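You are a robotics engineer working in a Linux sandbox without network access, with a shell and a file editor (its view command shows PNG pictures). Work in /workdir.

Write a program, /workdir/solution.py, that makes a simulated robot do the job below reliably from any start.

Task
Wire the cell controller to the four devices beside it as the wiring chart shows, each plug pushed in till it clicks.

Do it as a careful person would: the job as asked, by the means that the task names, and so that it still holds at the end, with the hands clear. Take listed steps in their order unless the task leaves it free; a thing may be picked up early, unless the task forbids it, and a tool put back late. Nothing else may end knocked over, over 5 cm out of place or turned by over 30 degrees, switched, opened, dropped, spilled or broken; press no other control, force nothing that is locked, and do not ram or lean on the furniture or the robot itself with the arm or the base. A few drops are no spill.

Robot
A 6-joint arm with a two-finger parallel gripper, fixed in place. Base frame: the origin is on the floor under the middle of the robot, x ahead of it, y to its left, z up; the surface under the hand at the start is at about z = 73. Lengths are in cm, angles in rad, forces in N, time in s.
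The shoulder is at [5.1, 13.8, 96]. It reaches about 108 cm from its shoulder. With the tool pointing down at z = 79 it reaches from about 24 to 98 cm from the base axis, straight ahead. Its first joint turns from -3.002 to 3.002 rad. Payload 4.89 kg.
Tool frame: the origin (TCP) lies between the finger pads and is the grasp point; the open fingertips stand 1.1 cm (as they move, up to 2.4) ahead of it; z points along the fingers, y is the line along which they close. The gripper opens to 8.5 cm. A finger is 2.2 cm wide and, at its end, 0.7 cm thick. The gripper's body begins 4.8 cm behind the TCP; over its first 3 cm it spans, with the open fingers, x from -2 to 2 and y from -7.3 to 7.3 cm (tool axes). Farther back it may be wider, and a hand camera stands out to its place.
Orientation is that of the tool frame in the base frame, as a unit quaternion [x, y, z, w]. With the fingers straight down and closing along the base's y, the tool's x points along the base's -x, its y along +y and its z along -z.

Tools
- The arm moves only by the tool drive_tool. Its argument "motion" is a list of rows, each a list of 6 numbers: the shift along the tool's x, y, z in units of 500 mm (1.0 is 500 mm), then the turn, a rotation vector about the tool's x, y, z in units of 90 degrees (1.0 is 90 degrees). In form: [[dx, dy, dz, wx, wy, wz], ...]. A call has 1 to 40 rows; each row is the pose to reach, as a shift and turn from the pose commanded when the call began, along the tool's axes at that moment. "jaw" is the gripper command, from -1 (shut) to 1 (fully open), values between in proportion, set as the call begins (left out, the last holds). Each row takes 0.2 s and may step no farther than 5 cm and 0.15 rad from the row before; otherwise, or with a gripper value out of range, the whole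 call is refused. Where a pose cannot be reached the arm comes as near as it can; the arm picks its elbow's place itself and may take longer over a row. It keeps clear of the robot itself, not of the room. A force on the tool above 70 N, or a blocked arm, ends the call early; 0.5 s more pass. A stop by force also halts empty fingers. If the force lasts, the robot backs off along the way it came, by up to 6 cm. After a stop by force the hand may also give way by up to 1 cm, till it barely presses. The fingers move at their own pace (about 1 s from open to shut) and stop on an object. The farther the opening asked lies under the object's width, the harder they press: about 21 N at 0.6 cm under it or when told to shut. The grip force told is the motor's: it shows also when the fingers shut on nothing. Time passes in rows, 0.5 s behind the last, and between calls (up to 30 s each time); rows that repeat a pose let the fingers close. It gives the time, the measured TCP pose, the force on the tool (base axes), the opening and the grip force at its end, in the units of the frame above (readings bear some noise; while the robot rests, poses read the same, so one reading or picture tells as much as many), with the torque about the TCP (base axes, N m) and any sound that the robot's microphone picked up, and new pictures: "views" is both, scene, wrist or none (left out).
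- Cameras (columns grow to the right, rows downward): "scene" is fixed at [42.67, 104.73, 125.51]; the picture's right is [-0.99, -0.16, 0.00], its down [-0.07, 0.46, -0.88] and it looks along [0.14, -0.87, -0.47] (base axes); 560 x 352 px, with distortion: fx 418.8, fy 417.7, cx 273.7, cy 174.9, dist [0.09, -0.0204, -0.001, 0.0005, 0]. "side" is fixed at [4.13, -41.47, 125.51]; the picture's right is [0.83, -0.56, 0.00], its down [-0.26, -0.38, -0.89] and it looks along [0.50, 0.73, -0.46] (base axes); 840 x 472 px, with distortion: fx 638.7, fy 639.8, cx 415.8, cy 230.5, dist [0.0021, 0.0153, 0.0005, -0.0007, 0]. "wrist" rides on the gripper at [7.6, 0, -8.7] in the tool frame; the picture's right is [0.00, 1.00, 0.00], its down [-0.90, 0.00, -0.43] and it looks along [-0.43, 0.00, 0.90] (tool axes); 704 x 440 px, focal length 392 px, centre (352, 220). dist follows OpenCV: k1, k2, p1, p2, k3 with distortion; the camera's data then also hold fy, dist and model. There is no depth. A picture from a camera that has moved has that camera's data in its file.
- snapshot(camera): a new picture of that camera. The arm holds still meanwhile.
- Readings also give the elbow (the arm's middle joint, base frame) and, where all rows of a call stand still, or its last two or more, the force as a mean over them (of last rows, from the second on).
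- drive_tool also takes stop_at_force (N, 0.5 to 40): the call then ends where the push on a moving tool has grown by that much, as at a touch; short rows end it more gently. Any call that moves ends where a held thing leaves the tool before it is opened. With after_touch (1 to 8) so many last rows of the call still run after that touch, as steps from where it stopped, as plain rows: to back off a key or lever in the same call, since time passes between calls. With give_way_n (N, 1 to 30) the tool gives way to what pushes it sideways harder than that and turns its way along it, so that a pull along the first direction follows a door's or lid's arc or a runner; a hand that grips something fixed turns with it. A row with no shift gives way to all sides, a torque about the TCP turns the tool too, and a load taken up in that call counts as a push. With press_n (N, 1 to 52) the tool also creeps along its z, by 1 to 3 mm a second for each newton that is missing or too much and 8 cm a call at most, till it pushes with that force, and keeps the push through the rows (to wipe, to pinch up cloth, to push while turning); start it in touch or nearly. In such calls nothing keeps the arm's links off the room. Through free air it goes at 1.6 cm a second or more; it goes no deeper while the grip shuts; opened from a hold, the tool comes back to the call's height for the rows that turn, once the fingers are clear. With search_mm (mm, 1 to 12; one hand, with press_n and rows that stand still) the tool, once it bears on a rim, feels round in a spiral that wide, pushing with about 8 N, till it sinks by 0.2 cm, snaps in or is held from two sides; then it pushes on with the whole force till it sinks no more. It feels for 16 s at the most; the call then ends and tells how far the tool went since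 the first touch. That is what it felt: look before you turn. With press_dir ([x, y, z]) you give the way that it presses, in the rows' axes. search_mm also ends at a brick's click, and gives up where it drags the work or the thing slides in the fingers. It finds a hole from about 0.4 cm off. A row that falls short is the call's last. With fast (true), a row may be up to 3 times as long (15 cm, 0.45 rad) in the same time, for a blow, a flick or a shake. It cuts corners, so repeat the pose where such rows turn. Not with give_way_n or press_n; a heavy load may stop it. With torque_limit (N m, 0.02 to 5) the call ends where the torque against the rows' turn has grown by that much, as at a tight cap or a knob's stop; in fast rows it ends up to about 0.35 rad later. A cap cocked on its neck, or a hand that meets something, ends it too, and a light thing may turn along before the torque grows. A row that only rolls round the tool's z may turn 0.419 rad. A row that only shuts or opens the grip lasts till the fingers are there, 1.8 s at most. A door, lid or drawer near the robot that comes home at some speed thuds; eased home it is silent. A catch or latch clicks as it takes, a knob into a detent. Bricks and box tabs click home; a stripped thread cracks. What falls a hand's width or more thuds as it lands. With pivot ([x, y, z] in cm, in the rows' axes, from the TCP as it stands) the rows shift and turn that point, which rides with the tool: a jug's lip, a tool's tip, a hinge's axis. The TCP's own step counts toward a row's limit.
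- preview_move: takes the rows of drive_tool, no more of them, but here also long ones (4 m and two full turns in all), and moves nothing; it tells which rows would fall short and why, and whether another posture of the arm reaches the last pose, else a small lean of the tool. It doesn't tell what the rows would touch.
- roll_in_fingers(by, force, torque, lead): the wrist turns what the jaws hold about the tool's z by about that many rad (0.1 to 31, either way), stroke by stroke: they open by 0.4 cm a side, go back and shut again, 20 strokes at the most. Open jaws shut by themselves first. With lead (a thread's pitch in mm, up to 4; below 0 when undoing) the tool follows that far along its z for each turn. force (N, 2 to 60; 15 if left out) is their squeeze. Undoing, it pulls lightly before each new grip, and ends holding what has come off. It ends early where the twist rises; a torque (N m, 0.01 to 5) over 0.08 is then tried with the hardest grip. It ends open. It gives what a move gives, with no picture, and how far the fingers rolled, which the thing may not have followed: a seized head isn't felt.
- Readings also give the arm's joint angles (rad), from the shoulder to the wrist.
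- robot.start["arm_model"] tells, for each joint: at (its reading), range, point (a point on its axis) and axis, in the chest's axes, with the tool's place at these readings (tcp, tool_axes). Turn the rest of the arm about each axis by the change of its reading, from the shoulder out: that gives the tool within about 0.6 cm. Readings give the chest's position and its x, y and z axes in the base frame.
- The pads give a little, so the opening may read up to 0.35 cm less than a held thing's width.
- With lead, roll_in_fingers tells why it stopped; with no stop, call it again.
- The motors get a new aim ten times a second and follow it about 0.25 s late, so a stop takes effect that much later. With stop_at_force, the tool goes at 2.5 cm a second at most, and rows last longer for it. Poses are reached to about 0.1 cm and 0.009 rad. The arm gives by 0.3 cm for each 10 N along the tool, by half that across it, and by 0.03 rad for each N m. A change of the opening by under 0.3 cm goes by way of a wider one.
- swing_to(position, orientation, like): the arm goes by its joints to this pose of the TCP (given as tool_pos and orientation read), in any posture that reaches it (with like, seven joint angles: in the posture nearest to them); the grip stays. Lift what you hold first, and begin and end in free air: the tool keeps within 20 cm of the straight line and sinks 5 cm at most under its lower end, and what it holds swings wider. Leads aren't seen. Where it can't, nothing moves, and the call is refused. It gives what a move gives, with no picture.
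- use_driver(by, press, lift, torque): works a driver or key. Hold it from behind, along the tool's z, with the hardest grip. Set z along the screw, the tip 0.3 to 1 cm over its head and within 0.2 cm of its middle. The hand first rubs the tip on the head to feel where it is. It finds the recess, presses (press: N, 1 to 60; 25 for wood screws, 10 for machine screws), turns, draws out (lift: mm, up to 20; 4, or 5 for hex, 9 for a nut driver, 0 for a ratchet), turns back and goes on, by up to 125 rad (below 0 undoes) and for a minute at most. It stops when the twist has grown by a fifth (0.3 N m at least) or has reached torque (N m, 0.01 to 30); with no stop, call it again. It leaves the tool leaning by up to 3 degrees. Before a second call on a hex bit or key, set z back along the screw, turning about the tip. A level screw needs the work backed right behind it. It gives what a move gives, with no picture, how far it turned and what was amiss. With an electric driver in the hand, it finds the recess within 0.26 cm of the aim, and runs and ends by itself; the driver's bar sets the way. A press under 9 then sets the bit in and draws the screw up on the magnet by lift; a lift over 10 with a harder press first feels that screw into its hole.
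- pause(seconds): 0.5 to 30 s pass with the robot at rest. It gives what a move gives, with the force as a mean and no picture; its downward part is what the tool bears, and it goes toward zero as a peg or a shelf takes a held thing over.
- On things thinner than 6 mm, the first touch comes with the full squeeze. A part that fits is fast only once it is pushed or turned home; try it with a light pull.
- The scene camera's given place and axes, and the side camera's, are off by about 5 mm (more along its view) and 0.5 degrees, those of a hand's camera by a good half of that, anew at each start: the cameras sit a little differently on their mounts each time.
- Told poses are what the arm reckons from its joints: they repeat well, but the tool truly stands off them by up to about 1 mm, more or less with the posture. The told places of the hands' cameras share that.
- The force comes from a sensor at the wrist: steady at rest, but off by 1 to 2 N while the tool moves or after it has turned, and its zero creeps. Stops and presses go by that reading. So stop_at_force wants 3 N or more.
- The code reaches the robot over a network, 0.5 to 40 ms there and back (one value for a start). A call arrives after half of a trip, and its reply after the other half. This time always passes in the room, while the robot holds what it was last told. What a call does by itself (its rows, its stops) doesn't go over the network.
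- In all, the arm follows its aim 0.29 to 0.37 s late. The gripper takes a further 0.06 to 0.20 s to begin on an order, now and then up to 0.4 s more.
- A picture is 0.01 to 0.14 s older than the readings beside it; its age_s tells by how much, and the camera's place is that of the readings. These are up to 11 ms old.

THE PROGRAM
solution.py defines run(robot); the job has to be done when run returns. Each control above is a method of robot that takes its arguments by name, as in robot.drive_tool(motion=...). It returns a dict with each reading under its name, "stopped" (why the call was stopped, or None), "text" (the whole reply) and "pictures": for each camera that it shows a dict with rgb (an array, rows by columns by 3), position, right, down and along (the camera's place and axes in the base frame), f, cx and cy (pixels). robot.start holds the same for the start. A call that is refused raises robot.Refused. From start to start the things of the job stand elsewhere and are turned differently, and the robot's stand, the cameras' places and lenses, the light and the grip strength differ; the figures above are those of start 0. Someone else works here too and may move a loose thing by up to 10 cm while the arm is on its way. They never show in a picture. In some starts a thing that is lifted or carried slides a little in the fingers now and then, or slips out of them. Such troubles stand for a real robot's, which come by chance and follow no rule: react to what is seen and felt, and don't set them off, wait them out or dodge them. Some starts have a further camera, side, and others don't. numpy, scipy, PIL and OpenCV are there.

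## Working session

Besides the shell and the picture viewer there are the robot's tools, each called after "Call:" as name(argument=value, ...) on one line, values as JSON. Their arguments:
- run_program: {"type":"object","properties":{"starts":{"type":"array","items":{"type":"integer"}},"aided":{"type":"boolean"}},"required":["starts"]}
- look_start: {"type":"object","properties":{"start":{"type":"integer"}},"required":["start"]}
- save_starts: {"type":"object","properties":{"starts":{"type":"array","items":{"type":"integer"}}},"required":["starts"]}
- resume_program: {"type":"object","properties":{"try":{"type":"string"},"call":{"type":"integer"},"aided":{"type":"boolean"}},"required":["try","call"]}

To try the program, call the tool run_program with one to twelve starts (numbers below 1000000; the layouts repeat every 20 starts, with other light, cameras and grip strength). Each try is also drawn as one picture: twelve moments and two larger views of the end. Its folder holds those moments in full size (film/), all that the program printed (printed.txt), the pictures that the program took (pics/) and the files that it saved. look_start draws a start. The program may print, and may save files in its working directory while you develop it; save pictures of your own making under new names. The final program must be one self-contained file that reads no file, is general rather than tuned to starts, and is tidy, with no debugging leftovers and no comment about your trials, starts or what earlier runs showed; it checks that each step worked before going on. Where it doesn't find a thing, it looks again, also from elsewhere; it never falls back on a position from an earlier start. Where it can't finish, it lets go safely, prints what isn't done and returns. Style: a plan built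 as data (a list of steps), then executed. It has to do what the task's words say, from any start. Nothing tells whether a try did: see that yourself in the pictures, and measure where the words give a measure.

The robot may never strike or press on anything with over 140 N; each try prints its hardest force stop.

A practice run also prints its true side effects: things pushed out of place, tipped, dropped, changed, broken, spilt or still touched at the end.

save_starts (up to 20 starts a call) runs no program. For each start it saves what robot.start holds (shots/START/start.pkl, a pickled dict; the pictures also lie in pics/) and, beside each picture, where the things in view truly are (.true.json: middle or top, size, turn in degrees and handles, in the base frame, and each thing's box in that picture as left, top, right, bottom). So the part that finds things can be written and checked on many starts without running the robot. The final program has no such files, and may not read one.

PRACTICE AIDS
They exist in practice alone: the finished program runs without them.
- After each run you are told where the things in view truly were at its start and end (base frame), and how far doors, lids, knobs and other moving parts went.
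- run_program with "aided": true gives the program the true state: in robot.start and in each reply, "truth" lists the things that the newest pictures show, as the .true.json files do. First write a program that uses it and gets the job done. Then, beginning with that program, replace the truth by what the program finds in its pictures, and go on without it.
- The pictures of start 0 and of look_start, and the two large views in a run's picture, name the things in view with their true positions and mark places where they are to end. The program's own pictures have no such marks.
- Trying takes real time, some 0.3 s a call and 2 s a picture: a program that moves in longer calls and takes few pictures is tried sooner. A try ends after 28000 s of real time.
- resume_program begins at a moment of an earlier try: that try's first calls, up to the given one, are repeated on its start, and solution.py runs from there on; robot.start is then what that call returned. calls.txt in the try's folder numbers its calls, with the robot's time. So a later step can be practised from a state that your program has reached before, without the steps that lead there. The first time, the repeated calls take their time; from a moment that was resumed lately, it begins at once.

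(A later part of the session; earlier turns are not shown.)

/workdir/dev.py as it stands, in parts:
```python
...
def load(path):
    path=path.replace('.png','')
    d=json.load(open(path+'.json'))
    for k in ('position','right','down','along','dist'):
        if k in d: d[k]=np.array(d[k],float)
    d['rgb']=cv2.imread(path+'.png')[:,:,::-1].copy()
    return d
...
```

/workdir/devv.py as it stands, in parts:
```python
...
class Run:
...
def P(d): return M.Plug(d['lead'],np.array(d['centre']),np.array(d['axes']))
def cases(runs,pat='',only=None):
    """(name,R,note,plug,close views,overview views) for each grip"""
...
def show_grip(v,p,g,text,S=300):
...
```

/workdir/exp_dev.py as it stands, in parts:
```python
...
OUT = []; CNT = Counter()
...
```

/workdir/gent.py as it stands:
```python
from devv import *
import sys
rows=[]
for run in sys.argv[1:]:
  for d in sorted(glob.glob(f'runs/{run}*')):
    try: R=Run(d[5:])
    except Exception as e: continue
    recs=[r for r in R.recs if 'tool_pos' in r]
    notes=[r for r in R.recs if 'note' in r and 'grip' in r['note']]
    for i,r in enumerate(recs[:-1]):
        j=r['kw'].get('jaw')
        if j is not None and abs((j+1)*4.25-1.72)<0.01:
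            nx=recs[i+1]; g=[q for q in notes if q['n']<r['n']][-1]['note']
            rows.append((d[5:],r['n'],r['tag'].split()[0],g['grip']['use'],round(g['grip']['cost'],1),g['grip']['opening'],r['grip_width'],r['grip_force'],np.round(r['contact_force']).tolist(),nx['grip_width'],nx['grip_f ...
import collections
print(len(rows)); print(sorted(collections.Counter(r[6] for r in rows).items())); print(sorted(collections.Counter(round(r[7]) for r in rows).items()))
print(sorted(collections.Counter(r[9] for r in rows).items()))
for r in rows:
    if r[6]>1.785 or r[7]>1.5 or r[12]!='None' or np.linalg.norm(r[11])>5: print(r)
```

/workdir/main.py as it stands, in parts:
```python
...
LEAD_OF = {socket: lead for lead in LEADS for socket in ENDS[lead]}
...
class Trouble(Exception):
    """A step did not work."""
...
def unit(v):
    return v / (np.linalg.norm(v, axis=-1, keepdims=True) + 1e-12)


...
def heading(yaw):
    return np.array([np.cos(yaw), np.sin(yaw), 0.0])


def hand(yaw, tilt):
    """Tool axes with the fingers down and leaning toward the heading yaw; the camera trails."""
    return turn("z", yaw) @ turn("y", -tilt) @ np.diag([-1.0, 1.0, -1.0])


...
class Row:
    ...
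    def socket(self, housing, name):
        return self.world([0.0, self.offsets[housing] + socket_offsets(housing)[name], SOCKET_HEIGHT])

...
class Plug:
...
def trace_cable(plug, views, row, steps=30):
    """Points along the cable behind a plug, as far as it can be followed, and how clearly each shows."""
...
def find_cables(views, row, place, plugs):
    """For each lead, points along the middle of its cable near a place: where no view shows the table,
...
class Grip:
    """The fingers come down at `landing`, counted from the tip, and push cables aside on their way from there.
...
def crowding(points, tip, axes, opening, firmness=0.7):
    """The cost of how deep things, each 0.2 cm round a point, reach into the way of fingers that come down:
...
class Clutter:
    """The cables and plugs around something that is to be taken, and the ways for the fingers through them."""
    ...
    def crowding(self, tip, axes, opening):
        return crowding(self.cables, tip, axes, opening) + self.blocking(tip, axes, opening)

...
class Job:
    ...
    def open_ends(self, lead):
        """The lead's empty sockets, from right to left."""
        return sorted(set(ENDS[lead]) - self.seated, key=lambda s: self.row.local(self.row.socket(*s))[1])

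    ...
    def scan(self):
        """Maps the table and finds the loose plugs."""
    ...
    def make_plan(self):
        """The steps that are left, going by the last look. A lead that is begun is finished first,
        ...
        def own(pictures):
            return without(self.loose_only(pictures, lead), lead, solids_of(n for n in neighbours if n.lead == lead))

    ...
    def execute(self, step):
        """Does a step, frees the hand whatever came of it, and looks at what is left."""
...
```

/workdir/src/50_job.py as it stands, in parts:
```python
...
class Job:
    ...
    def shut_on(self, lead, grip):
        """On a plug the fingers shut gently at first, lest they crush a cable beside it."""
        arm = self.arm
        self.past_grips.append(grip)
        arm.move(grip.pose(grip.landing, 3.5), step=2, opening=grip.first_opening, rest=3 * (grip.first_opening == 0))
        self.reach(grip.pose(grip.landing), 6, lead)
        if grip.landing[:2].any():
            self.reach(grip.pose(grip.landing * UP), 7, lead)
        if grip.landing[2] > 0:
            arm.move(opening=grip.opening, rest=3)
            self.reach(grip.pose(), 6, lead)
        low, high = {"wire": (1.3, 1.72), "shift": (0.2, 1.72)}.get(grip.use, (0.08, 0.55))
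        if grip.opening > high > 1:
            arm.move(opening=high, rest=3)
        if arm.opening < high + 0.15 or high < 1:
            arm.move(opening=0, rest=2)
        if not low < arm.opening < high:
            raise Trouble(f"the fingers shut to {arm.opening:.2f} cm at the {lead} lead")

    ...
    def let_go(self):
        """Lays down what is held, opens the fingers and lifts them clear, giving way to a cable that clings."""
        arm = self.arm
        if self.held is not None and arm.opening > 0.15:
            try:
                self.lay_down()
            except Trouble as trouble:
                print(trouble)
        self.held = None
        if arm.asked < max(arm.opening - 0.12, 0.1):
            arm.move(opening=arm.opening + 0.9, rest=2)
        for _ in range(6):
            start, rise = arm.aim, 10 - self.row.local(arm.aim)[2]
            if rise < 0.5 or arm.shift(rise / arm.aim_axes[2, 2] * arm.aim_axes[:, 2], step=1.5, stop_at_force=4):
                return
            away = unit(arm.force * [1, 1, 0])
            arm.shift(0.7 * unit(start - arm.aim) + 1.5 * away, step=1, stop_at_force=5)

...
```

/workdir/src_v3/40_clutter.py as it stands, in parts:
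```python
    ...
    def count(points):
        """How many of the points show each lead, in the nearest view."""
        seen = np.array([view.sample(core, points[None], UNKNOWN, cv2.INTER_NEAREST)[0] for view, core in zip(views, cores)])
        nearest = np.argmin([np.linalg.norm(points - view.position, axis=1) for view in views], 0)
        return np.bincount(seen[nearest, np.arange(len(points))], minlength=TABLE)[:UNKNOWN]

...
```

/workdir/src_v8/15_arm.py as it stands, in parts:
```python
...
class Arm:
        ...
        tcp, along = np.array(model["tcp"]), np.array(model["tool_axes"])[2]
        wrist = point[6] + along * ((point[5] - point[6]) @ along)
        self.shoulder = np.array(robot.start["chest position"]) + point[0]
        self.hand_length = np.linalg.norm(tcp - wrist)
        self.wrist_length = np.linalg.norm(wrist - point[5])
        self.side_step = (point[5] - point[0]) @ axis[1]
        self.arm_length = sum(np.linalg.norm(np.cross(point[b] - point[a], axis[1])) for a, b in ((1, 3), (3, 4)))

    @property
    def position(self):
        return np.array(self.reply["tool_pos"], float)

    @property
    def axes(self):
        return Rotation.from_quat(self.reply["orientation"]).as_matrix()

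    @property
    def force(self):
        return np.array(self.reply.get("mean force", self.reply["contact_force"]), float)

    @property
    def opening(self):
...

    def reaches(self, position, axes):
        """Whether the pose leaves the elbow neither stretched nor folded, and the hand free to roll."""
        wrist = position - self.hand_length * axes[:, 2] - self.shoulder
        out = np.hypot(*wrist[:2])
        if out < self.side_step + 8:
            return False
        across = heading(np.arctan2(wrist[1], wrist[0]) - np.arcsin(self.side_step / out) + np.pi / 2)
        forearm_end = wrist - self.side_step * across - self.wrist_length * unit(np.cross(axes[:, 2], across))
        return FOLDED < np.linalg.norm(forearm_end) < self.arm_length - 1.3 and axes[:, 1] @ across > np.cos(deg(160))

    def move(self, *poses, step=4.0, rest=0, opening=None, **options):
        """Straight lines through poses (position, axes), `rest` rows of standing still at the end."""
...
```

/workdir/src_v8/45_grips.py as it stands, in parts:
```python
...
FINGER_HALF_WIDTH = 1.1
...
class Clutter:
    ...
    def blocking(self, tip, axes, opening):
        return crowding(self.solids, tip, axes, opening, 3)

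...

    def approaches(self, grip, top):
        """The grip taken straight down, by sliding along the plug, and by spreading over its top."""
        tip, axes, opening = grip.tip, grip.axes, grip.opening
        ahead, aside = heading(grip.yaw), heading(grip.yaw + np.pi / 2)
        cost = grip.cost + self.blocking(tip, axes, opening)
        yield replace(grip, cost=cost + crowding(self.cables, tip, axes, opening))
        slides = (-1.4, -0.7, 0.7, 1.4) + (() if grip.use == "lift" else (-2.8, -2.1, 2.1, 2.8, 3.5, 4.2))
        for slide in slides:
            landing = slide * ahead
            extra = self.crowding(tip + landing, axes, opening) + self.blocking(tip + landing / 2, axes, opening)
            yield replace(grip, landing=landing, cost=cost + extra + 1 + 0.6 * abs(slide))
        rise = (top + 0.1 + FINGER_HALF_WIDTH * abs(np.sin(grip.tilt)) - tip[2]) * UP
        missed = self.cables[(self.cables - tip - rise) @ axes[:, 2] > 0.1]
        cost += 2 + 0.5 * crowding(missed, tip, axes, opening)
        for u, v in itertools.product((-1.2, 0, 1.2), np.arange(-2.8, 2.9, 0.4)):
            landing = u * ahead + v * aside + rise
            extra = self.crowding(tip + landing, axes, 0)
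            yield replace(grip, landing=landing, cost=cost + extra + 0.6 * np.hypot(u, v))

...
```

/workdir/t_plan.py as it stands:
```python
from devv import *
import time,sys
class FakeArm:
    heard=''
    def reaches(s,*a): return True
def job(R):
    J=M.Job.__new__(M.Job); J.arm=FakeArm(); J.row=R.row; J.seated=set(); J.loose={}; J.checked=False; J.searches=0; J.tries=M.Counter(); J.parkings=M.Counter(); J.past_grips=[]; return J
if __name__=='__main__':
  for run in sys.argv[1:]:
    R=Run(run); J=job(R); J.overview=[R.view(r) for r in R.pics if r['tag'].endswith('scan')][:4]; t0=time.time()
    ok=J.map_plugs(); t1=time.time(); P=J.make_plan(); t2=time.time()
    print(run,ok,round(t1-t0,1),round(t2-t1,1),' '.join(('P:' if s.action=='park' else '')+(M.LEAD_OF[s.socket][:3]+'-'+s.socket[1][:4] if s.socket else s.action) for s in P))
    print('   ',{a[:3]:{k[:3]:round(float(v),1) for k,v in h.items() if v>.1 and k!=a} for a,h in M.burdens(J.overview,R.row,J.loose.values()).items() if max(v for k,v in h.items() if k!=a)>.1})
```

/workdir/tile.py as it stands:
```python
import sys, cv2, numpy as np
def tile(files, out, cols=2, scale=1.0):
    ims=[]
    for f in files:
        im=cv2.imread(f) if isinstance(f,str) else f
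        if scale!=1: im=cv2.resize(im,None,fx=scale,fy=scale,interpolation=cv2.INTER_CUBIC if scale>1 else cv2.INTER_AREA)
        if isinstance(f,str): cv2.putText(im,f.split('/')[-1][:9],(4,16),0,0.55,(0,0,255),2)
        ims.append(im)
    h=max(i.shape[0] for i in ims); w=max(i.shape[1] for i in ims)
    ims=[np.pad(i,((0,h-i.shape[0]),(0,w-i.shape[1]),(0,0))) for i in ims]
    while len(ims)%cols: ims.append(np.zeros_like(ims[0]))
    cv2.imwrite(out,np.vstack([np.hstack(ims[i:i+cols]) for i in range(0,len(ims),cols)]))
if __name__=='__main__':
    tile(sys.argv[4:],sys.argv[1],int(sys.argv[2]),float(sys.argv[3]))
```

View /workdir/v/a.png

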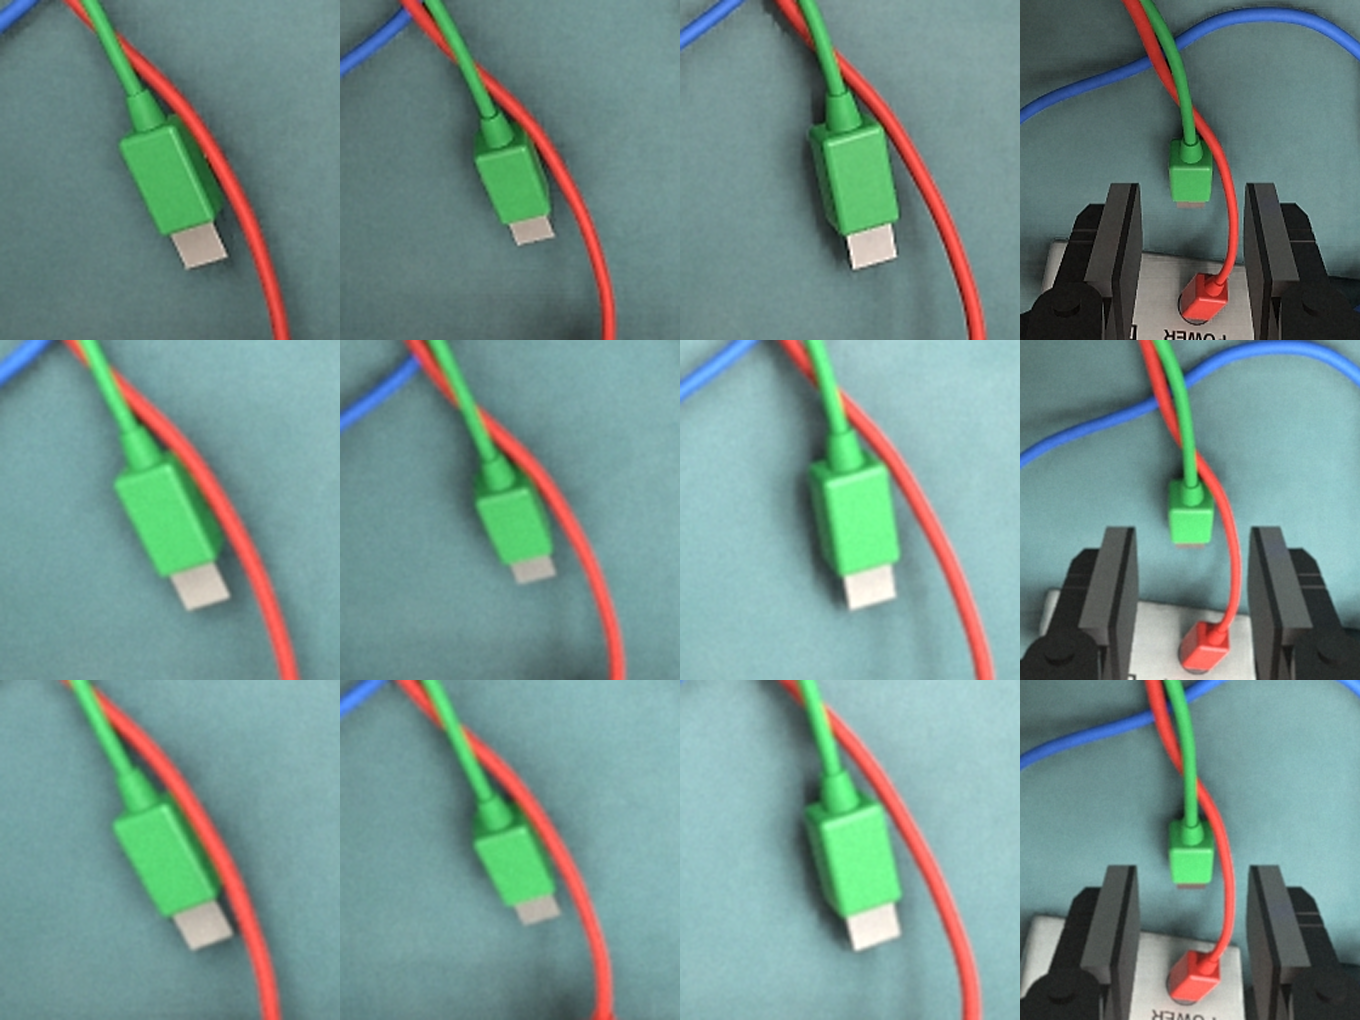

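```bash
cd /workdir; cat >> gent.py <<'E'
print('---')
for r in rows:
    if 1.625<r[9]<2 or 0.55<r[7]<=1.5: print(r)
E
python gent.py 025 026 031 | sed -n '/---/,$p'; cat > t_sl.py <<'E'
from devv import *
import sys,collections
out=collections.defaultdict(list)
for run in sys.argv[1:]:
  for d in sorted(glob.glob(f'runs/{run}*')):
    R=Run(d[5:]); recs=R.recs
    for i,r in enumerate(recs):
        g=r.get('note',{})
        if 'grip' in g:
            L=np.array(g['grip']['landing']); kind='spread' if L[2]>0 else 'slide' if L.any() else 'straight'
            res='ok'
            for q in recs[i+1:]:
                if q.get('tag')=='scan' or q.get('tag','').endswith('check'): break
                if 'trouble' in q.get('note',{}): res=q['note']['trouble']; break
            out[g['grip']['use'],kind].append((d[14:],r['n'],round(g['grip']['cost'],1),res))
for k,v in sorted(out.items()):
    print(k,len(v),'fails',sum(x[3]!='ok' for x in v)); print('   ',[x for x in v if x[3]!='ok'])
E
python t_sl.py 025 026 031
```

```text
---
('025_start120', 395, 'red', 'wire', 4.3, 2.2, 1.73, 0.6, [-1.0, -0.0, 2.0], 1.6, 26.5, [-1.0, -0.0, 3.0], 'None', 1.6)
('025_start120', 419, 'red', 'wire', 1.3, 2.7, 1.82, 2.5, [0.0, -0.0, 0.0], 1.63, 27.2, [-1.0, 0.0, 0.0], 'None', 1.5)
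('025_start121', 237, 'green', 'wire', 5.6, 2.2, 1.72, 0.8, [-1.0, 1.0, 2.0], 1.6, 20.9, [-1.0, 1.0, 2.0], 'None', 1.5)
('025_start129', 274, 'purple', 'wire', 3.2, 2.7, 1.76, 0.8, [1.0, 0.0, -1.0], 1.6, 31.5, [1.0, -1.0, -1.0], 'None', 1.2)
('025_start137', 214, 'purple', 'wire', 1.7, 2.7, 1.78, 0.9, [0.0, 0.0, -0.0], 1.65, 36.8, [0.0, 1.0, -0.0], 'None', 1.5)
('026_start148', 260, 'black', 'wire', 2.3, 2.7, 1.72, 1.0, [-0.0, -0.0, -1.0], 1.64, 37.6, [-0.0, 0.0, -1.0], 'None', 1.4)
('026_start154', 82, 'black', 'wire', 3.9, 2.7, 1.76, 0.7, [0.0, -0.0, 1.0], 1.61, 19.7, [0.0, 0.0, 0.0], 'None', 1.5)
('026_start155', 364, 'purple', 'wire', 1.9, 2.7, 1.73, 0.1, [-0.0, -1.0, 0.0], 1.73, 20.6, [-0.0, -1.0, -0.0], 'None', 1.2)
('026_start155', 405, 'purple', 'wire', 14.0, 2.7, 1.8, 2.4, [-0.0, 1.0, 0.0], 1.63, 20.5, [0.0, 1.0, 2.0], 'None', 1.2)
('026_start156', 116, 'yellow', 'wire', 4.6, 2.8, 1.72, 0.4, [-0.0, 0.0, -0.0], 1.68, 33.3, [-1.0, 0.0, -1.0], 'None', 1.5)
('026_start175', 364, 'purple', 'wire', 1.0, 2.7, 1.73, 0.1, [-0.0, -0.0, -0.0], 1.73, 26.0, [-0.0, -0.0, 0.0], 'None', 1.2)
('026_start175', 379, 'purple', 'wire', 2.0, 2.7, 1.73, 0.2, [-1.0, 0.0, -0.0], 1.66, 23.7, [-1.0, 0.0, -0.0], 'None', 1.5)
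('026_start175', 405, 'purple', 'wire', 2.2, 2.7, 1.76, 1.0, [-0.0, -1.0, 0.0], 1.6, 25.4, [-0.0, -1.0, 0.0], 'None', 1.4)
('031_start204', 372, 'purple', 'wire', 1.4, 2.7, 1.72, 0.1, [0.0, 1.0, 0.0], 1.68, 41.6, [0.0, 1.0, 0.0], 'None', 1.5)
('031_start206', 233, 'black', 'wire', 1.1, 2.7, 1.72, 0.0, [0.0, 0.0, -0.0], 1.67, 24.8, [0.0, 1.0, -0.0], 'None', 1.7)
('031_start214', 124, 'black', 'shift', 9.7, 2.7, 1.8, 0.8, [-1.0, -2.0, 3.0], 1.61, 34.1, [0.0, -1.0, 3.0], 'None', 1.5)
('031_start214', 160, 'black', 'shift', 8.6, 2.7, 1.72, 0.9, [0.0, -0.0, -1.0], 1.61, 33.8, [-0.0, -0.0, -1.0], 'None', 1.5)
('031_start219', 256, 'black', 'wire', 0.0, 2.7, 1.72, 0.6, [0.0, -0.0, -0.0], 1.6, 28.8, [0.0, -0.0, 0.0], 'None', 1.4)
('031_start219', 301, 'green', 'wire', 0.0, 2.7, 1.76, 0.6, [0.0, 0.0, 0.0], 1.6, 28.5, [0.0, 0.0, 0.0], 'None', 1.4)
('031_start255', 287, 'green', 'wire', 6.5, 2.7, 1.84, 5.4, [0.0, 1.0, -0.0], 1.68, 29.2, [-0.0, -0.0, 5.0], 'None', 1.5)Traceback (most recent call last):
  File "/workdir/t_sl.py", line 6, in <module>
    R=Run(d[5:]); recs=R.recs
  File "/workdir/devv.py", line 7, in __init__
    s.recs=runlog(name); n=[r for r in s.recs if 'note' in r and 'row' in r['note']][0]['note']
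                           ~~~~~~~~~~~~~~~~~~~~~~~~~~~~~~~~~~~~~~~~~~~~~~~~~~~~~~~~~^^^
IndexError: list index out of range
```

```bash
cd /workdir; sed -i 's/^    R=Run(d\[5:\]); recs=R.recs/    try: R=Run(d[5:])\n    except Exception: continue\n    recs=R.recs/' t_sl.py; python t_sl.py 025 026 031; cat runs/031_start214/steps.txt
```

```text
('pull', 'slide') 1 fails 0
    []
('pull', 'spread') 1 fails 0
    []
('pull', 'straight') 3 fails 0
    []
('shift', 'slide') 2 fails 0
    []
('shift', 'spread') 1 fails 0
    []
('shift', 'straight') 3 fails 0
    []
('wire', 'slide') 37 fails 9
    [('120', 186, 5.8, 'the fingers shut to 1.89 cm at the black lead'), ('121', 36, 4.1, 'the yellow plug did not click into controller 7'), ('125', 110, 5.2, 'the fingers shut to 0.00 cm at the red lead'), ('156', 95, 5.4, 'the fingers shut to 2.05 cm at the yellow lead'), ('215', 253, 3.6, 'the fingers shut to 1.24 cm at the green lead'), ('228', 351, 6.7, 'the fingers met something at the blue lead'), ('255', 253, 3.7, 'the fingers shut to 0.29 cm at the green lead'), ('255', 268, 4.9, 'the fingers shut to 1.88 cm at the green lead'), ('255', 282, 6.5, 'the green plug lies on its side')]
('wire', 'spread') 9 fails 2
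    [('155', 398, 14.0, 'the purple plug did not click into controller 6'), ('156', 109, 4.6, 'the yellow plug did not click into controller 7')]
('wire', 'straight') 465 fails 7
    [('125', 286, 1.5, 'the green lead is caught'), ('147', 185, 0.9, 'the fingers shut to 1.89 cm at the black lead'), ('155', 360, 1.9, 'the fingers shut to 1.73 cm at the purple lead'), ('156', 82, 4.0, 'the fingers shut to 1.95 cm at the yellow lead'), ('175', 360, 1.0, 'the fingers shut to 1.73 cm at the purple lead'), ('215', 333, 0.4, 'the orange lead is caught'), ('228', 228, 2.8, 'the fingers met something at the black lead')]
14 orange 4 -6.4,-8.3,0.7 -29 m0.99 wire t14 L[0. 0. 0.] c0.0 pinned
37 orange POWER -8.5,-12.3,0.7 -23 m0.99 wire t14 L[0. 0. 0.] c0.0 
56 free black
   at [-14.6 -11.4   0. ] yaw 72 c5.7 L[0. 0. 0.] -> [-31.   3.] from [-11. -14.  30.]
65   clear True hang 27 at [-15. -11.  52.]
78 black VENT -17.1,-10.6,0.7 -57 m0.98 wire t14 L[-2.8 -0.   0. ] c4.0 pinned
103 black 5 -29.2,-16.6,0.7 -160 m0.92 shift t6 L[0. 0. 0.] c7.0 pinned
120 black 5 -19.2,-13.5,0.7 -154 m0.93 shift t18 L[0. 0. 0.] c9.7 pinned
137 black 5 -16.2,-11.2,0.7 -138 m0.92 shift t6 L[-0.7  0.   0. ] c9.0 pinned
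156 black 5 -16.7,-10.5,0.7 -143 m0.91 shift t6 L[0. 0. 0.] c8.6 pinned
170 unplug black
183 free black
   at [ -2.1 -10.4   0.7] yaw -33 c4.5 L[0. 0. 0.] -> [-32.   2.] from [-12. -14.  29.]
192   clear True hang 26 at [ -2. -11.  53.]
205 black VENT -16.2,-14.1,0.7 -17 m0.95 wire t26 L[-2.8 -0.   0. ] c3.7 pinned
230 black 5 -25.2,-13.1,0.7 -37 m0.99 wire t14 L[0. 0. 0.] c1.5 
253 purple 6 -15.4,-26.7,0.7 -4 m0.99 wire t14 L[0. 0. 0.] c0.0 
275 purple CLAMP -15.1,-30.5,0.7 -72 m0.99 wire t14 L[0. 0. 0.] c0.0 
294 free yellow
   at [-25.6 -15.1   0. ] yaw 46 c1.3 L[0. 0. 0.] -> [-32. -34.] from [-12. -27.  25.]
303   clear True hang 21 at [-26. -15.  40.]
315 yellow SIGNAL -13.1,-27.8,0.7 29 m0.99 wire t14 L[0. 0. 0.] c0.0 
337 yellow 7 -17.6,-20.4,0.7 55 m0.99 wire t14 L[0. 0. 0.] c0.3 
360 red POWER -3.8,12.2,0.7 5 m0.99 wire t14 L[0. 0. 0.] c0.0 
383 red 3 -3.4,8.1,0.7 -20 m0.99 wire t14 L[0. 0. 0.] c0.0 
406 green 2 -14.1,28.0,0.7 -18 m0.99 wire t14 L[0. 0. 0.] c0.0 
428 green DATA -12.3,30.4,0.7 63 m0.99 wire t14 L[0. 0. 0.] c0.0 
447 free blue
   at [-27.2  13.9   0. ] yaw 13 c3.1 L[0. 0. 0.] -> [-32.  27.] from [-8. 27. 28.]
456   clear True hang 24 at [-27.  14.  42.]
469 blue DATA -10.8,23.9,0.7 -8 m0.99 wire t14 L[-2.1 -0.   0. ] c2.3 
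493 blue 1 -17.1,19.1,0.7 -21 m0.99 wire t14 L[0. 0. 0.] c0.7 
509 check None
```

```bash
cd /workdir; cat t_grip.py | head -40; cat grips.py | head -30
```

```text
from t_plan import *
ims=[]; only=sys.argv[2].split(',') if len(sys.argv)>2 and ':' in sys.argv[2] else None
for name,R,g,p,V,ov,n in cases(sys.argv[1].split(','),'' if only else sys.argv[2],only):
    J=job(R); J.overview=ov(); J.seated={tuple(s) for s in g['seated']}; nb=[P(q) for q in g['neighbours']]
    p=M.settle_plug(p,M.without(V,p.lead,M.solids_of([q for q in nb if q.lead==p.lead])),R.row); t0=time.time()
    try: G=J.choose_grip(tuple(g['socket']),p,nb,V)
    except M.Trouble as t: print(name,t); continue
    ims.append(show_grip(V[1],p,vars(G),f"{name} {G.use} c{G.cost:.1f} t{np.degrees(G.tilt):.0f} {'^' if G.landing[2] else ''} {time.time()-t0:.1f}s"))
tile(ims[:20],'v/a.png',5)
from devv import *
import sys,re
# grips.py RUNS [lo hi [mincost]] : middle inspect view of each grip
lo,hi,mc=[float(a) for a in sys.argv[2:]]+[0,9999,0][len(sys.argv)-2:]; ims=[]
for run in sys.argv[1].split(','):
    R=Run(run)
    for r in R.recs:
        g=r.get('note',{}).get('grip')
        if g and lo<=r['n']<=hi and g['cost']>=mc: ims.append(show_grip(R.view(r['n']-1),P(r['note']['plug']),g,f"{run[9:]}:{r['n']} {r['note']['act'][:4]} {g['use']} c{g['cost']:.1f} {'^' if g['landing'][2] else ''}"))
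tile(ims[:20],'v/a.png',5); print(len(ims))
```

```bash
cd /workdir; cat > t_enc.py <<'E'
from devv import *
import sys,pickle
out=[]
for run in sys.argv[1:]:
  for d in sorted(glob.glob(f'runs/{run}*')):
    try: R=Run(d[5:])
    except Exception: continue
    want={}
    for i,r in enumerate(R.recs):
        g=r.get('note',{})
        if 'grip' in g and g['grip']['use']=='wire' and (np.any(g['grip']['landing']) or g['grip']['cost']>0.85):
            res='ok'; gf=None
            for q in R.recs[i+1:]:
                if q.get('tag')=='scan' or q.get('tag','').endswith('check'): break
                j=q.get('kw',{}).get('jaw')
                if j is not None and abs((j+1)*4.25-1.72)<0.01 and gf is None: gf=q['grip_force']
                if 'trouble' in q.get('note',{}): res=q['note']['trouble']; break
            want[f"{d[14:]}:{r['n']}"]=(res,gf)
    for name,R,g,p,V,ov,n in cases([d[5:]],'',want):
        nb=[P(q) for q in g['neighbours']]+[M.Plug(M.LEAD_OF[tuple(s)],R.row.socket(*s)-1.4*M.heading(R.row.yaw),R.row.axes) for s in g['seated']]
        cable,clear=M.trace_cable(p,V,R.row); cables=M.find_cables(V+ov(),R.row,p.centre,[p]+nb); own=cables.pop(p.lead)
        apart=np.linalg.norm((own[:,None]-cable)*[1,1,.4],axis=-1).min(1)>.6
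        out.append(dict(name=name,res=want[name],g=g,p=p,nb=nb,cables=np.concatenate([own[apart],*cables.values()]),cable=cable,clear=clear,row=R.row,im=show_grip(V[1],p,g['grip'],'',220)))
pickle.dump(out,open('v/enc.pkl','wb')); print(len(out))
E
time python t_enc.py 025 026 031
```

```text
93
real	2m6.445s
user	2m2.879s
sys	0m2.447s
```

```bash
cd /workdir; cat > t_enc2.py <<'E'
from devv import *
import pickle
C=pickle.load(open('v/enc.pkl','rb')); ims=[]
def enclosed(cables,tip,axes,opening,landing):
    x,y,z=((cables-tip)@axes).T; way=M.unit(-landing); s=(cables-tip)@way; left=np.zeros(len(s),bool)
    for side in (-1,1):
        inpath=(z<0.1)&(side*y>opening/2)&(side*y<opening/2+.75)&(s>landing@way-1.1)
        first=np.min(s[inpath],initial=9)
        left|=(side*y>0.75)&(side*y<opening/2)&(s<first-0.6)
    return left
for c in C:
    g=c['g']['grip']; L=np.array(g['landing']); tip=np.array(g['tip']); A=M.hand(g['yaw'],g['tilt'])
    if L[2]>0 or not L.any(): continue
    left=enclosed(c['cables'],tip,A,g['opening'],L); e=M.crowding(c['cables'][left],tip,A,g['opening']); full=M.crowding(c['cables'],tip,A,g['opening'])
    im=c['im'].copy(); bad=c['res'][0]!='ok' or (c['res'][1] or 0)>1.5
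    for col,w in (((255,255,255),3),((0,0,255) if bad else (0,0,0),1)): cv2.putText(im,f"{c['name']} e{e:.1f} f{full:.0f} g{c['res'][1]}",(3,212),0,.42,col,w)
    ims.append(im)
tile(ims,'v/a.png',7)
E
python t_enc2.py
```

```text
(no output)
```

View /workdir/v/a.png

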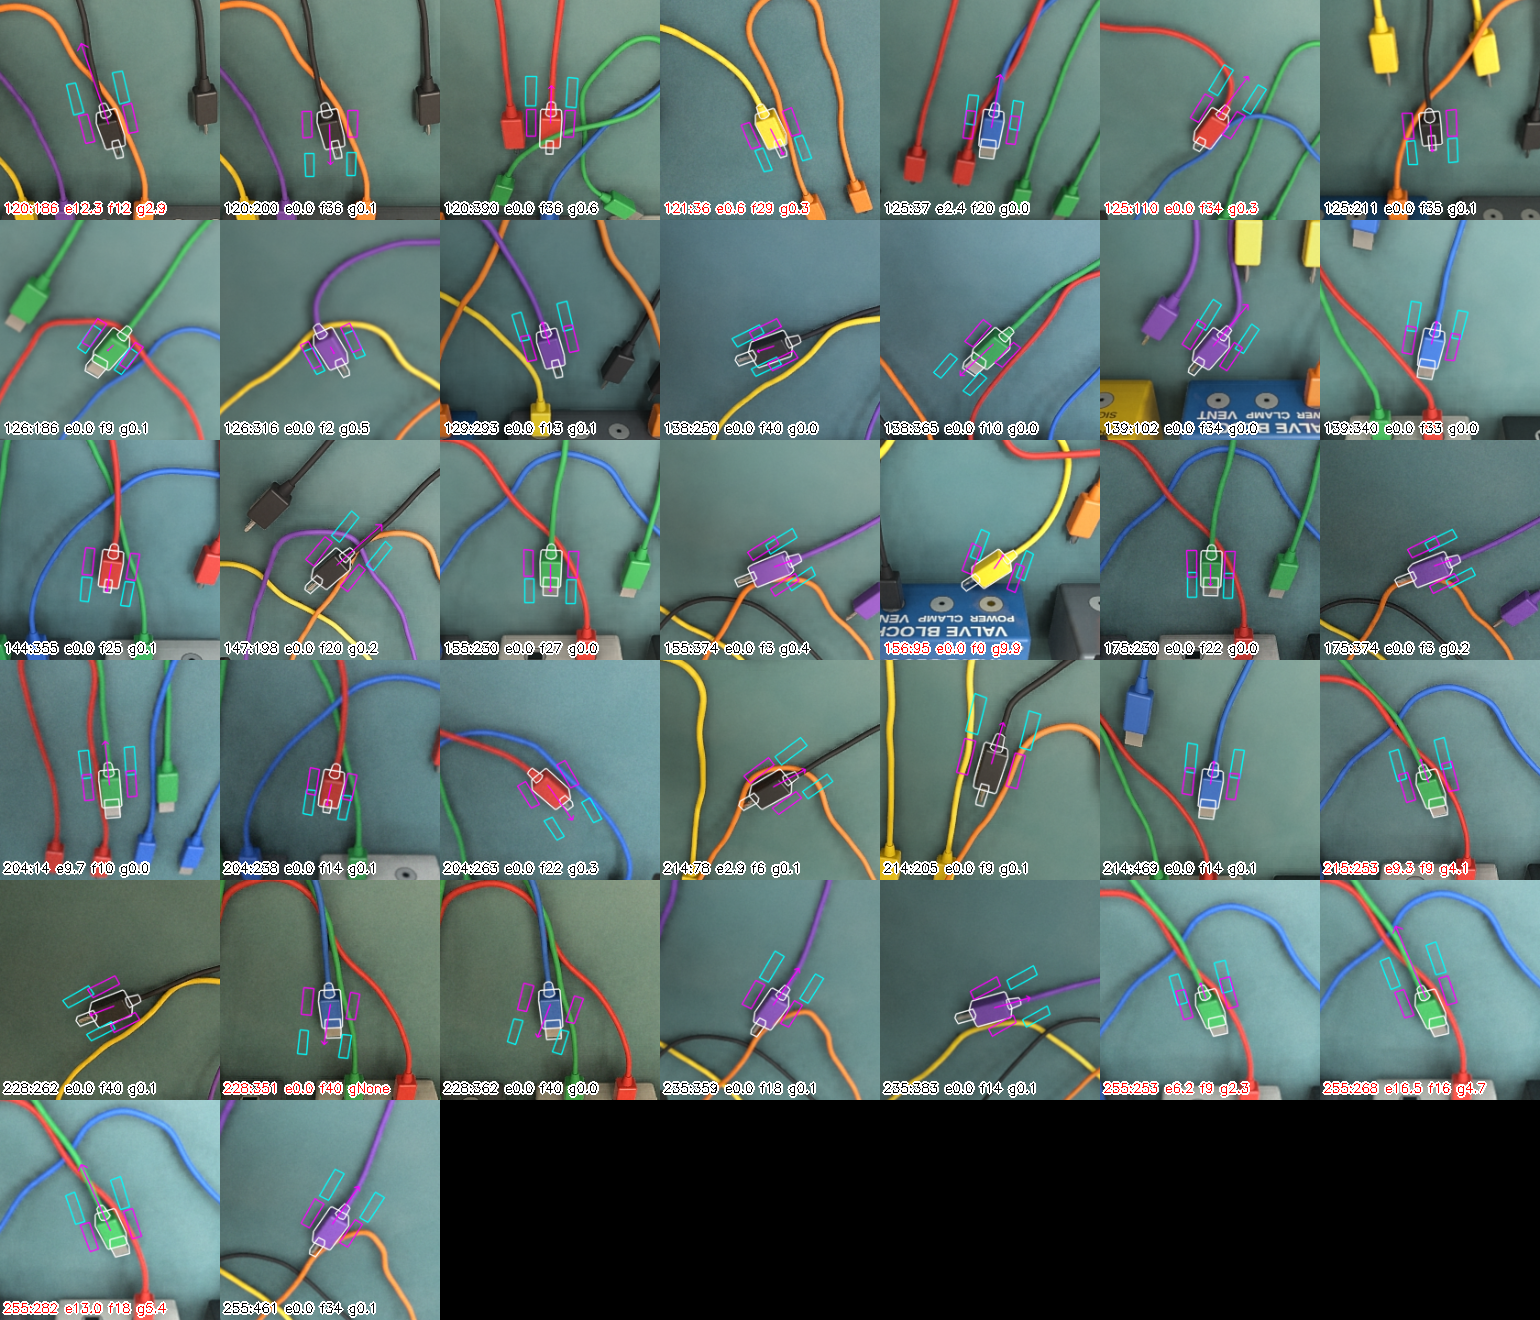

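```bash
cd /workdir; python - <<'E'
import re
def sub(f,a,b):
    s=open(f).read(); assert s.count(a)==1,(f,a); open(f,'w').write(s.replace(a,b))
sub('src/45_grips.py','''    def approaches(self, grip, top):
''','''    def trapped(self, grip, landing):
        """The cables that a slide leaves between the pads, as they run along with it and no finger meets them."""
        _, y, z = ((self.cables - grip.tip) @ grip.axes).T
        way = (self.cables - grip.tip - landing) @ unit(-landing)
        left = np.zeros(len(y), bool)
        for out in (grip.opening / 2 - y, grip.opening / 2 + y):
            met = way[(z < 0.1) & (out < 0) & (out > -0.75) & (way > -FINGER_HALF_WIDTH)]
            left |= (out > 0) & (out < grip.opening / 2 - 0.75) & (way < met.min(initial=99) - 0.6)
        return self.cables[left]

    def approaches(self, grip, top):
''')
sub('src/45_grips.py','''            extra = self.crowding(tip + landing, axes, opening) + self.blocking(tip + landing / 2, axes, opening)
''','''            extra = (self.crowding(tip + landing, axes, opening) + self.blocking(tip + landing / 2, axes, opening)
                     + crowding(self.trapped(grip, landing), tip, axes, opening))
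''')
sub('src/15_arm.py','''    def reaches(self, position, axes):
''','''    @property
    def squeezing(self):
        return self.reply["grip_force"] > 1.5

    def reaches(self, position, axes):
''')
sub('src/50_job.py','''        if grip.opening > high > 1:
            arm.move(opening=high, rest=3)
        if arm.opening < high + 0.15 or high < 1:
            arm.move(opening=0, rest=2)
''','''        if grip.use in ("wire", "shift"):
            arm.move(opening=high, rest=3)
            if arm.squeezing:
                raise Trouble(f"there is more than the {lead} plug between the fingers")
        arm.move(opening=0, rest=2)
''')
sub('src/50_job.py','''        if arm.asked < max(arm.opening - 0.12, 0.1):
''','''        if arm.squeezing or arm.asked < max(arm.opening - 0.12, 0.1):
''')
E
./build.sh exp_log.py exp_dev.py; python -c "import solution"; rm -f log.jsonl
python t_grip.py 031_start215,031_start255,025_start120,031_start204,026_start147,026_start156 215:253,255:253,255:268,255:282,120:186,204:14,147:185,156:82,156:95,156:109
```

```text
Traceback (most recent call last):
  File "/workdir/t_grip.py", line 6, in <module>
    try: G=J.choose_grip(tuple(g['socket']),p,nb,V)
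           ~~~~~~~~~~~~~^^^^^^^^^^^^^^^^^^^^^^^^^^^
  File "/workdir/main.py", line 1516, in choose_grip
    if grip is None or grip.cost > (5 if self.easily_freed(plug.lead) else 22):
                                         ~~~~~~~~~~~~~~~~~^^^^^^^^^^^
  File "/workdir/main.py", line 1462, in easily_freed
    laden = any((lead, other) in self.clasps or self.burden[lead][other] - self.burden[other][lead] >= 0.5
  File "/workdir/main.py", line 1462, in <genexpr>
    laden = any((lead, other) in self.clasps or self.burden[lead][other] - self.burden[other][lead] >= 0.5
                                 ^^^^^^^^^^^
AttributeError: 'Job' object has no attribute 'clasps'
```

View /workdir/v/a.png

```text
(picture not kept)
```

```bash
cd /workdir; sed -i 's/J=job(R); J.overview/J=job(R); J.easily_freed=lambda l:False; J.overview/' t_grip.py; python t_grip.py 031_start215,031_start255,025_start120,031_start204,026_start147,026_start156 215:253,255:253,255:268,255:282,120:186,204:14,147:185,156:82,156:95,156:109 && echo done
```

```text
done
```

View /workdir/v/a.png

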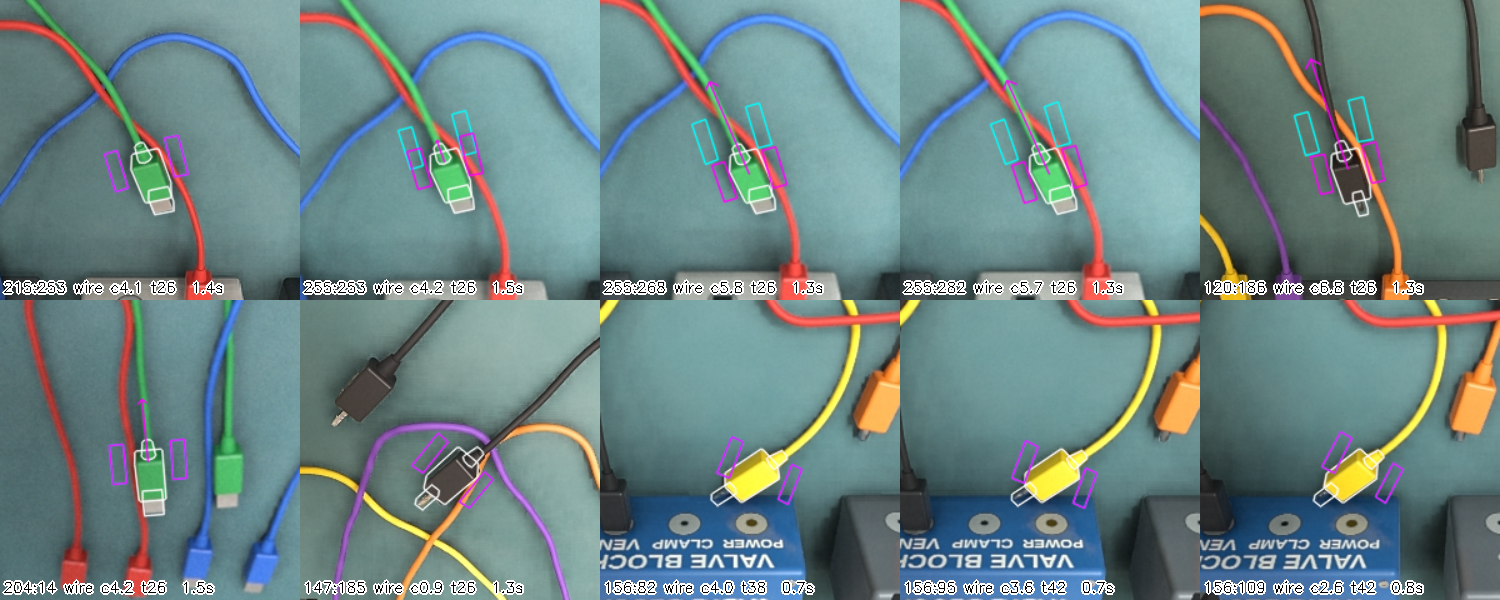

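```bash
cd /workdir; cat > t_enc3.py <<'E'
from devv import *
import pickle
C=pickle.load(open('v/enc.pkl','rb')); out=[]
for c in C:
    g=c['g']['grip']; L=np.array(g['landing']); tip=np.array(g['tip']); A=M.hand(g['yaw'],g['tilt'])
    if L[2]>0: continue
    pts=c['cables']
    if L.any():
        K=M.Clutter(c['row'],pts,[],None); G=M.Grip('wire',tip,g['yaw'],g['tilt'],g['opening']); pts=K.trapped(G,L)
    x,y,z=((pts-tip)@A).T
    m=(np.abs(x)<1.1)&(np.abs(y)<g['opening']/2+0.3)&(np.abs(y)>0.6)
    if m.sum()>=3: out.append((round(float(np.sort(-z[m])[-3]),2),int(m.sum()),c['name'],'slide' if L.any() else '',round(g['cost'],1),c['res']))
for o in sorted(out): print(o)
E
python t_enc3.py
```

```text
(-0.84, 3, '215:399', '', 2.6, ('ok', 0.0))
(-0.69, 9, '154:120', '', 2.1, ('ok', 0.0))
(-0.65, 3, '137:210', '', 1.7, ('ok', 0.9))
(-0.56, 8, '120:477', '', 1.9, ('ok', 0.0))
(-0.43, 5, '206:229', '', 1.1, ('ok', 0.0))
(-0.36, 6, '204:368', '', 1.4, ('ok', 0.1))
(-0.27, 28, '121:36', 'slide', 4.1, ('the yellow plug did not click into controller 7', 0.3))
(-0.26, 22, '147:185', '', 0.9, ('the fingers shut to 1.89 cm at the black lead', 4.9))
(-0.24, 26, '155:360', '', 1.9, ('the fingers shut to 1.73 cm at the purple lead', 0.1))
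(-0.22, 14, '147:59', '', 1.3, ('ok', 0.0))
(-0.21, 15, '137:124', '', 1.4, ('ok', 0.1))
(-0.19, 51, '148:256', '', 2.3, ('ok', 1.0))
(-0.18, 7, '175:360', '', 1.0, ('the fingers shut to 1.73 cm at the purple lead', 0.1))
(-0.17, 21, '125:14', '', 2.1, ('ok', 0.1))
(-0.15, 6, '121:77', '', 1.0, ('ok', 0.0))
(-0.15, 10, '152:81', '', 1.8, ('ok', 0.1))
(-0.12, 15, '209:232', '', 1.9, ('ok', 0.1))
(-0.11, 12, '154:205', '', 1.2, ('ok', 0.0))
(-0.09, 20, '152:14', '', 2.2, ('ok', 0.0))
(-0.09, 21, '127:81', '', 2.1, ('ok', 0.2))
(-0.08, 42, '156:208', '', 1.9, ('ok', 0.0))
(-0.07, 52, '144:14', '', 4.2, ('ok', 0.1))
(0.15, 34, '125:37', 'slide', 4.6, ('ok', 0.0))
(0.27, 21, '129:270', '', 3.2, ('ok', 0.8))
(0.27, 27, '154:78', '', 3.9, ('ok', 0.7))
(0.33, 15, '255:253', 'slide', 3.7, ('the fingers shut to 0.29 cm at the green lead', 2.3))
(0.35, 10, '214:78', 'slide', 4.0, ('ok', 0.1))
(0.45, 43, '204:14', 'slide', 4.1, ('ok', 0.0))
(0.53, 40, '120:186', 'slide', 5.8, ('the fingers shut to 1.89 cm at the black lead', 2.9))
(0.56, 15, '215:253', 'slide', 3.6, ('the fingers shut to 1.24 cm at the green lead', 4.1))
(0.65, 6, '255:282', 'slide', 6.5, ('the green plug lies on its side', 5.4))
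(0.69, 21, '255:268', 'slide', 4.9, ('the fingers shut to 1.88 cm at the green lead', 4.7))
```

```bash
cd /workdir; python - <<'E'
def sub(f,a,b):
    s=open(f).read(); assert s.count(a)==1,(f,a); open(f,'w').write(s.replace(a,b))
sub('src/45_grips.py','''        left = np.zeros(len(y), bool)
        for out in (grip.opening / 2 - y, grip.opening / 2 + y):
            met = way[(z < 0.1) & (out < 0) & (out > -0.75) & (way > -FINGER_HALF_WIDTH)]
            left |= (out > 0) & (out < grip.opening / 2 - 0.75) & (way < met.min(initial=99) - 0.6)
''','''        left, finger = np.zeros(len(y), bool), grip.opening / 2 + 0.35
        for out in (y, -y):
            met = way[(z < 0.1) & (out > finger) & (out < finger + 0.6) & (way > -FINGER_HALF_WIDTH)]
            left |= (out > 0.75) & (out < finger) & (way < met.min(initial=99) - 0.6)
''')
E
./build.sh exp_log.py exp_dev.py; python -c "import solution"; rm -f log.jsonl
python t_enc3.py | grep slide
python t_grip.py 031_start215,031_start255,025_start120,031_start204,026_start155,031_start228,025_start121 215:253,255:253,255:268,255:282,120:186,204:14,155:230,228:351,121:36,204:263 && echo done
```

```text
(-0.27, 28, '121:36', 'slide', 4.1, ('the yellow plug did not click into controller 7', 0.3))
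(0.15, 55, '125:37', 'slide', 4.6, ('ok', 0.0))
(0.32, 6, '175:374', 'slide', 2.0, ('ok', 0.2))
(0.33, 28, '255:253', 'slide', 3.7, ('the fingers shut to 0.29 cm at the green lead', 2.3))
(0.45, 43, '204:14', 'slide', 4.1, ('ok', 0.0))
(0.48, 70, '214:78', 'slide', 4.0, ('ok', 0.1))
(0.53, 40, '120:186', 'slide', 5.8, ('the fingers shut to 1.89 cm at the black lead', 2.9))
(0.56, 36, '215:253', 'slide', 3.6, ('the fingers shut to 1.24 cm at the green lead', 4.1))
(0.69, 27, '255:268', 'slide', 4.9, ('the fingers shut to 1.88 cm at the green lead', 4.7))
(0.7, 36, '255:282', 'slide', 6.5, ('the green plug lies on its side', 5.4))
done
```

View /workdir/v/a.png

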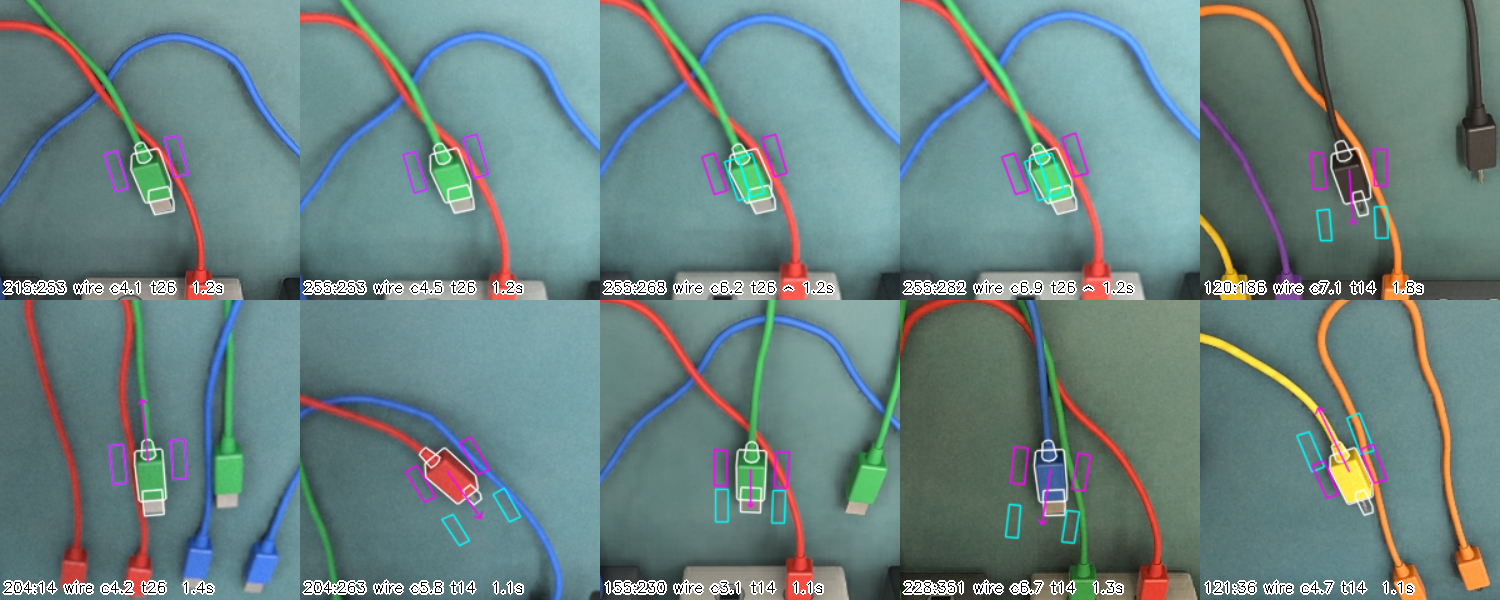

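```bash
cd /workdir; cat src/90_run.py; cat > e_go.py <<'E'
def go(job, info):
    job.scan(); job.clasps=set(); job.freed="green"
    for k in range(4):
        plan=job.make_plan()
        if not job.open_ends("green"): break
        print(plan[0]); job.execute(plan[0])
    print("\n".join(OUT))
E
python lg.py 031_start215:245:251; python mkres.py e_go.py 031_start215:250 031_start255:250; python -c "import solution"; rm -f log.jsonl
```

```text
def run(robot):
    job = Job(robot)
    try:
        job.survey()
        job.scan()
        while plan := job.make_plan():
            job.execute(plan[0])
    except (Trouble, robot.Refused) as trouble:
        print(trouble)
    for socket in sorted(set(LEAD_OF) - job.seated):
        print(f"not done: the {LEAD_OF[socket]} lead in {' '.join(socket)}")
031_start215:245:251
  245 let_go [-2.2  6.8  4.9] yaw 0 F [-1.1  0.3 -0.3] 2.48 t 648.7   2
  246 let_go [-3.4  6.8 10. ] yaw 0 F [0.8 0.  0.4] 2.48 t 651.4   4
  247 scan [-21.6  33.1  28. ] yaw 0 F [ 0.6 -0.9  0.6] 8.53 t 654.5   12
  248 scan [-21.5  11.   27.9] yaw 0 F [0.2 0.  0.7] 8.53 t 656.9   8
  249 scan [-21.6 -11.   27.9] yaw 0 F [0.2 0.1 0.4] 8.53 t 659.3   8
  250 scan [-21.6 -33.   27.9] yaw 0 F [0.1 0.2 0.4] 8.53 t 661.7   8
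  251 inspect [-9.6 28.1 15.3] yaw 0 F [ 0.7 -0.2  0.4] 8.53 t 667.4   18
```

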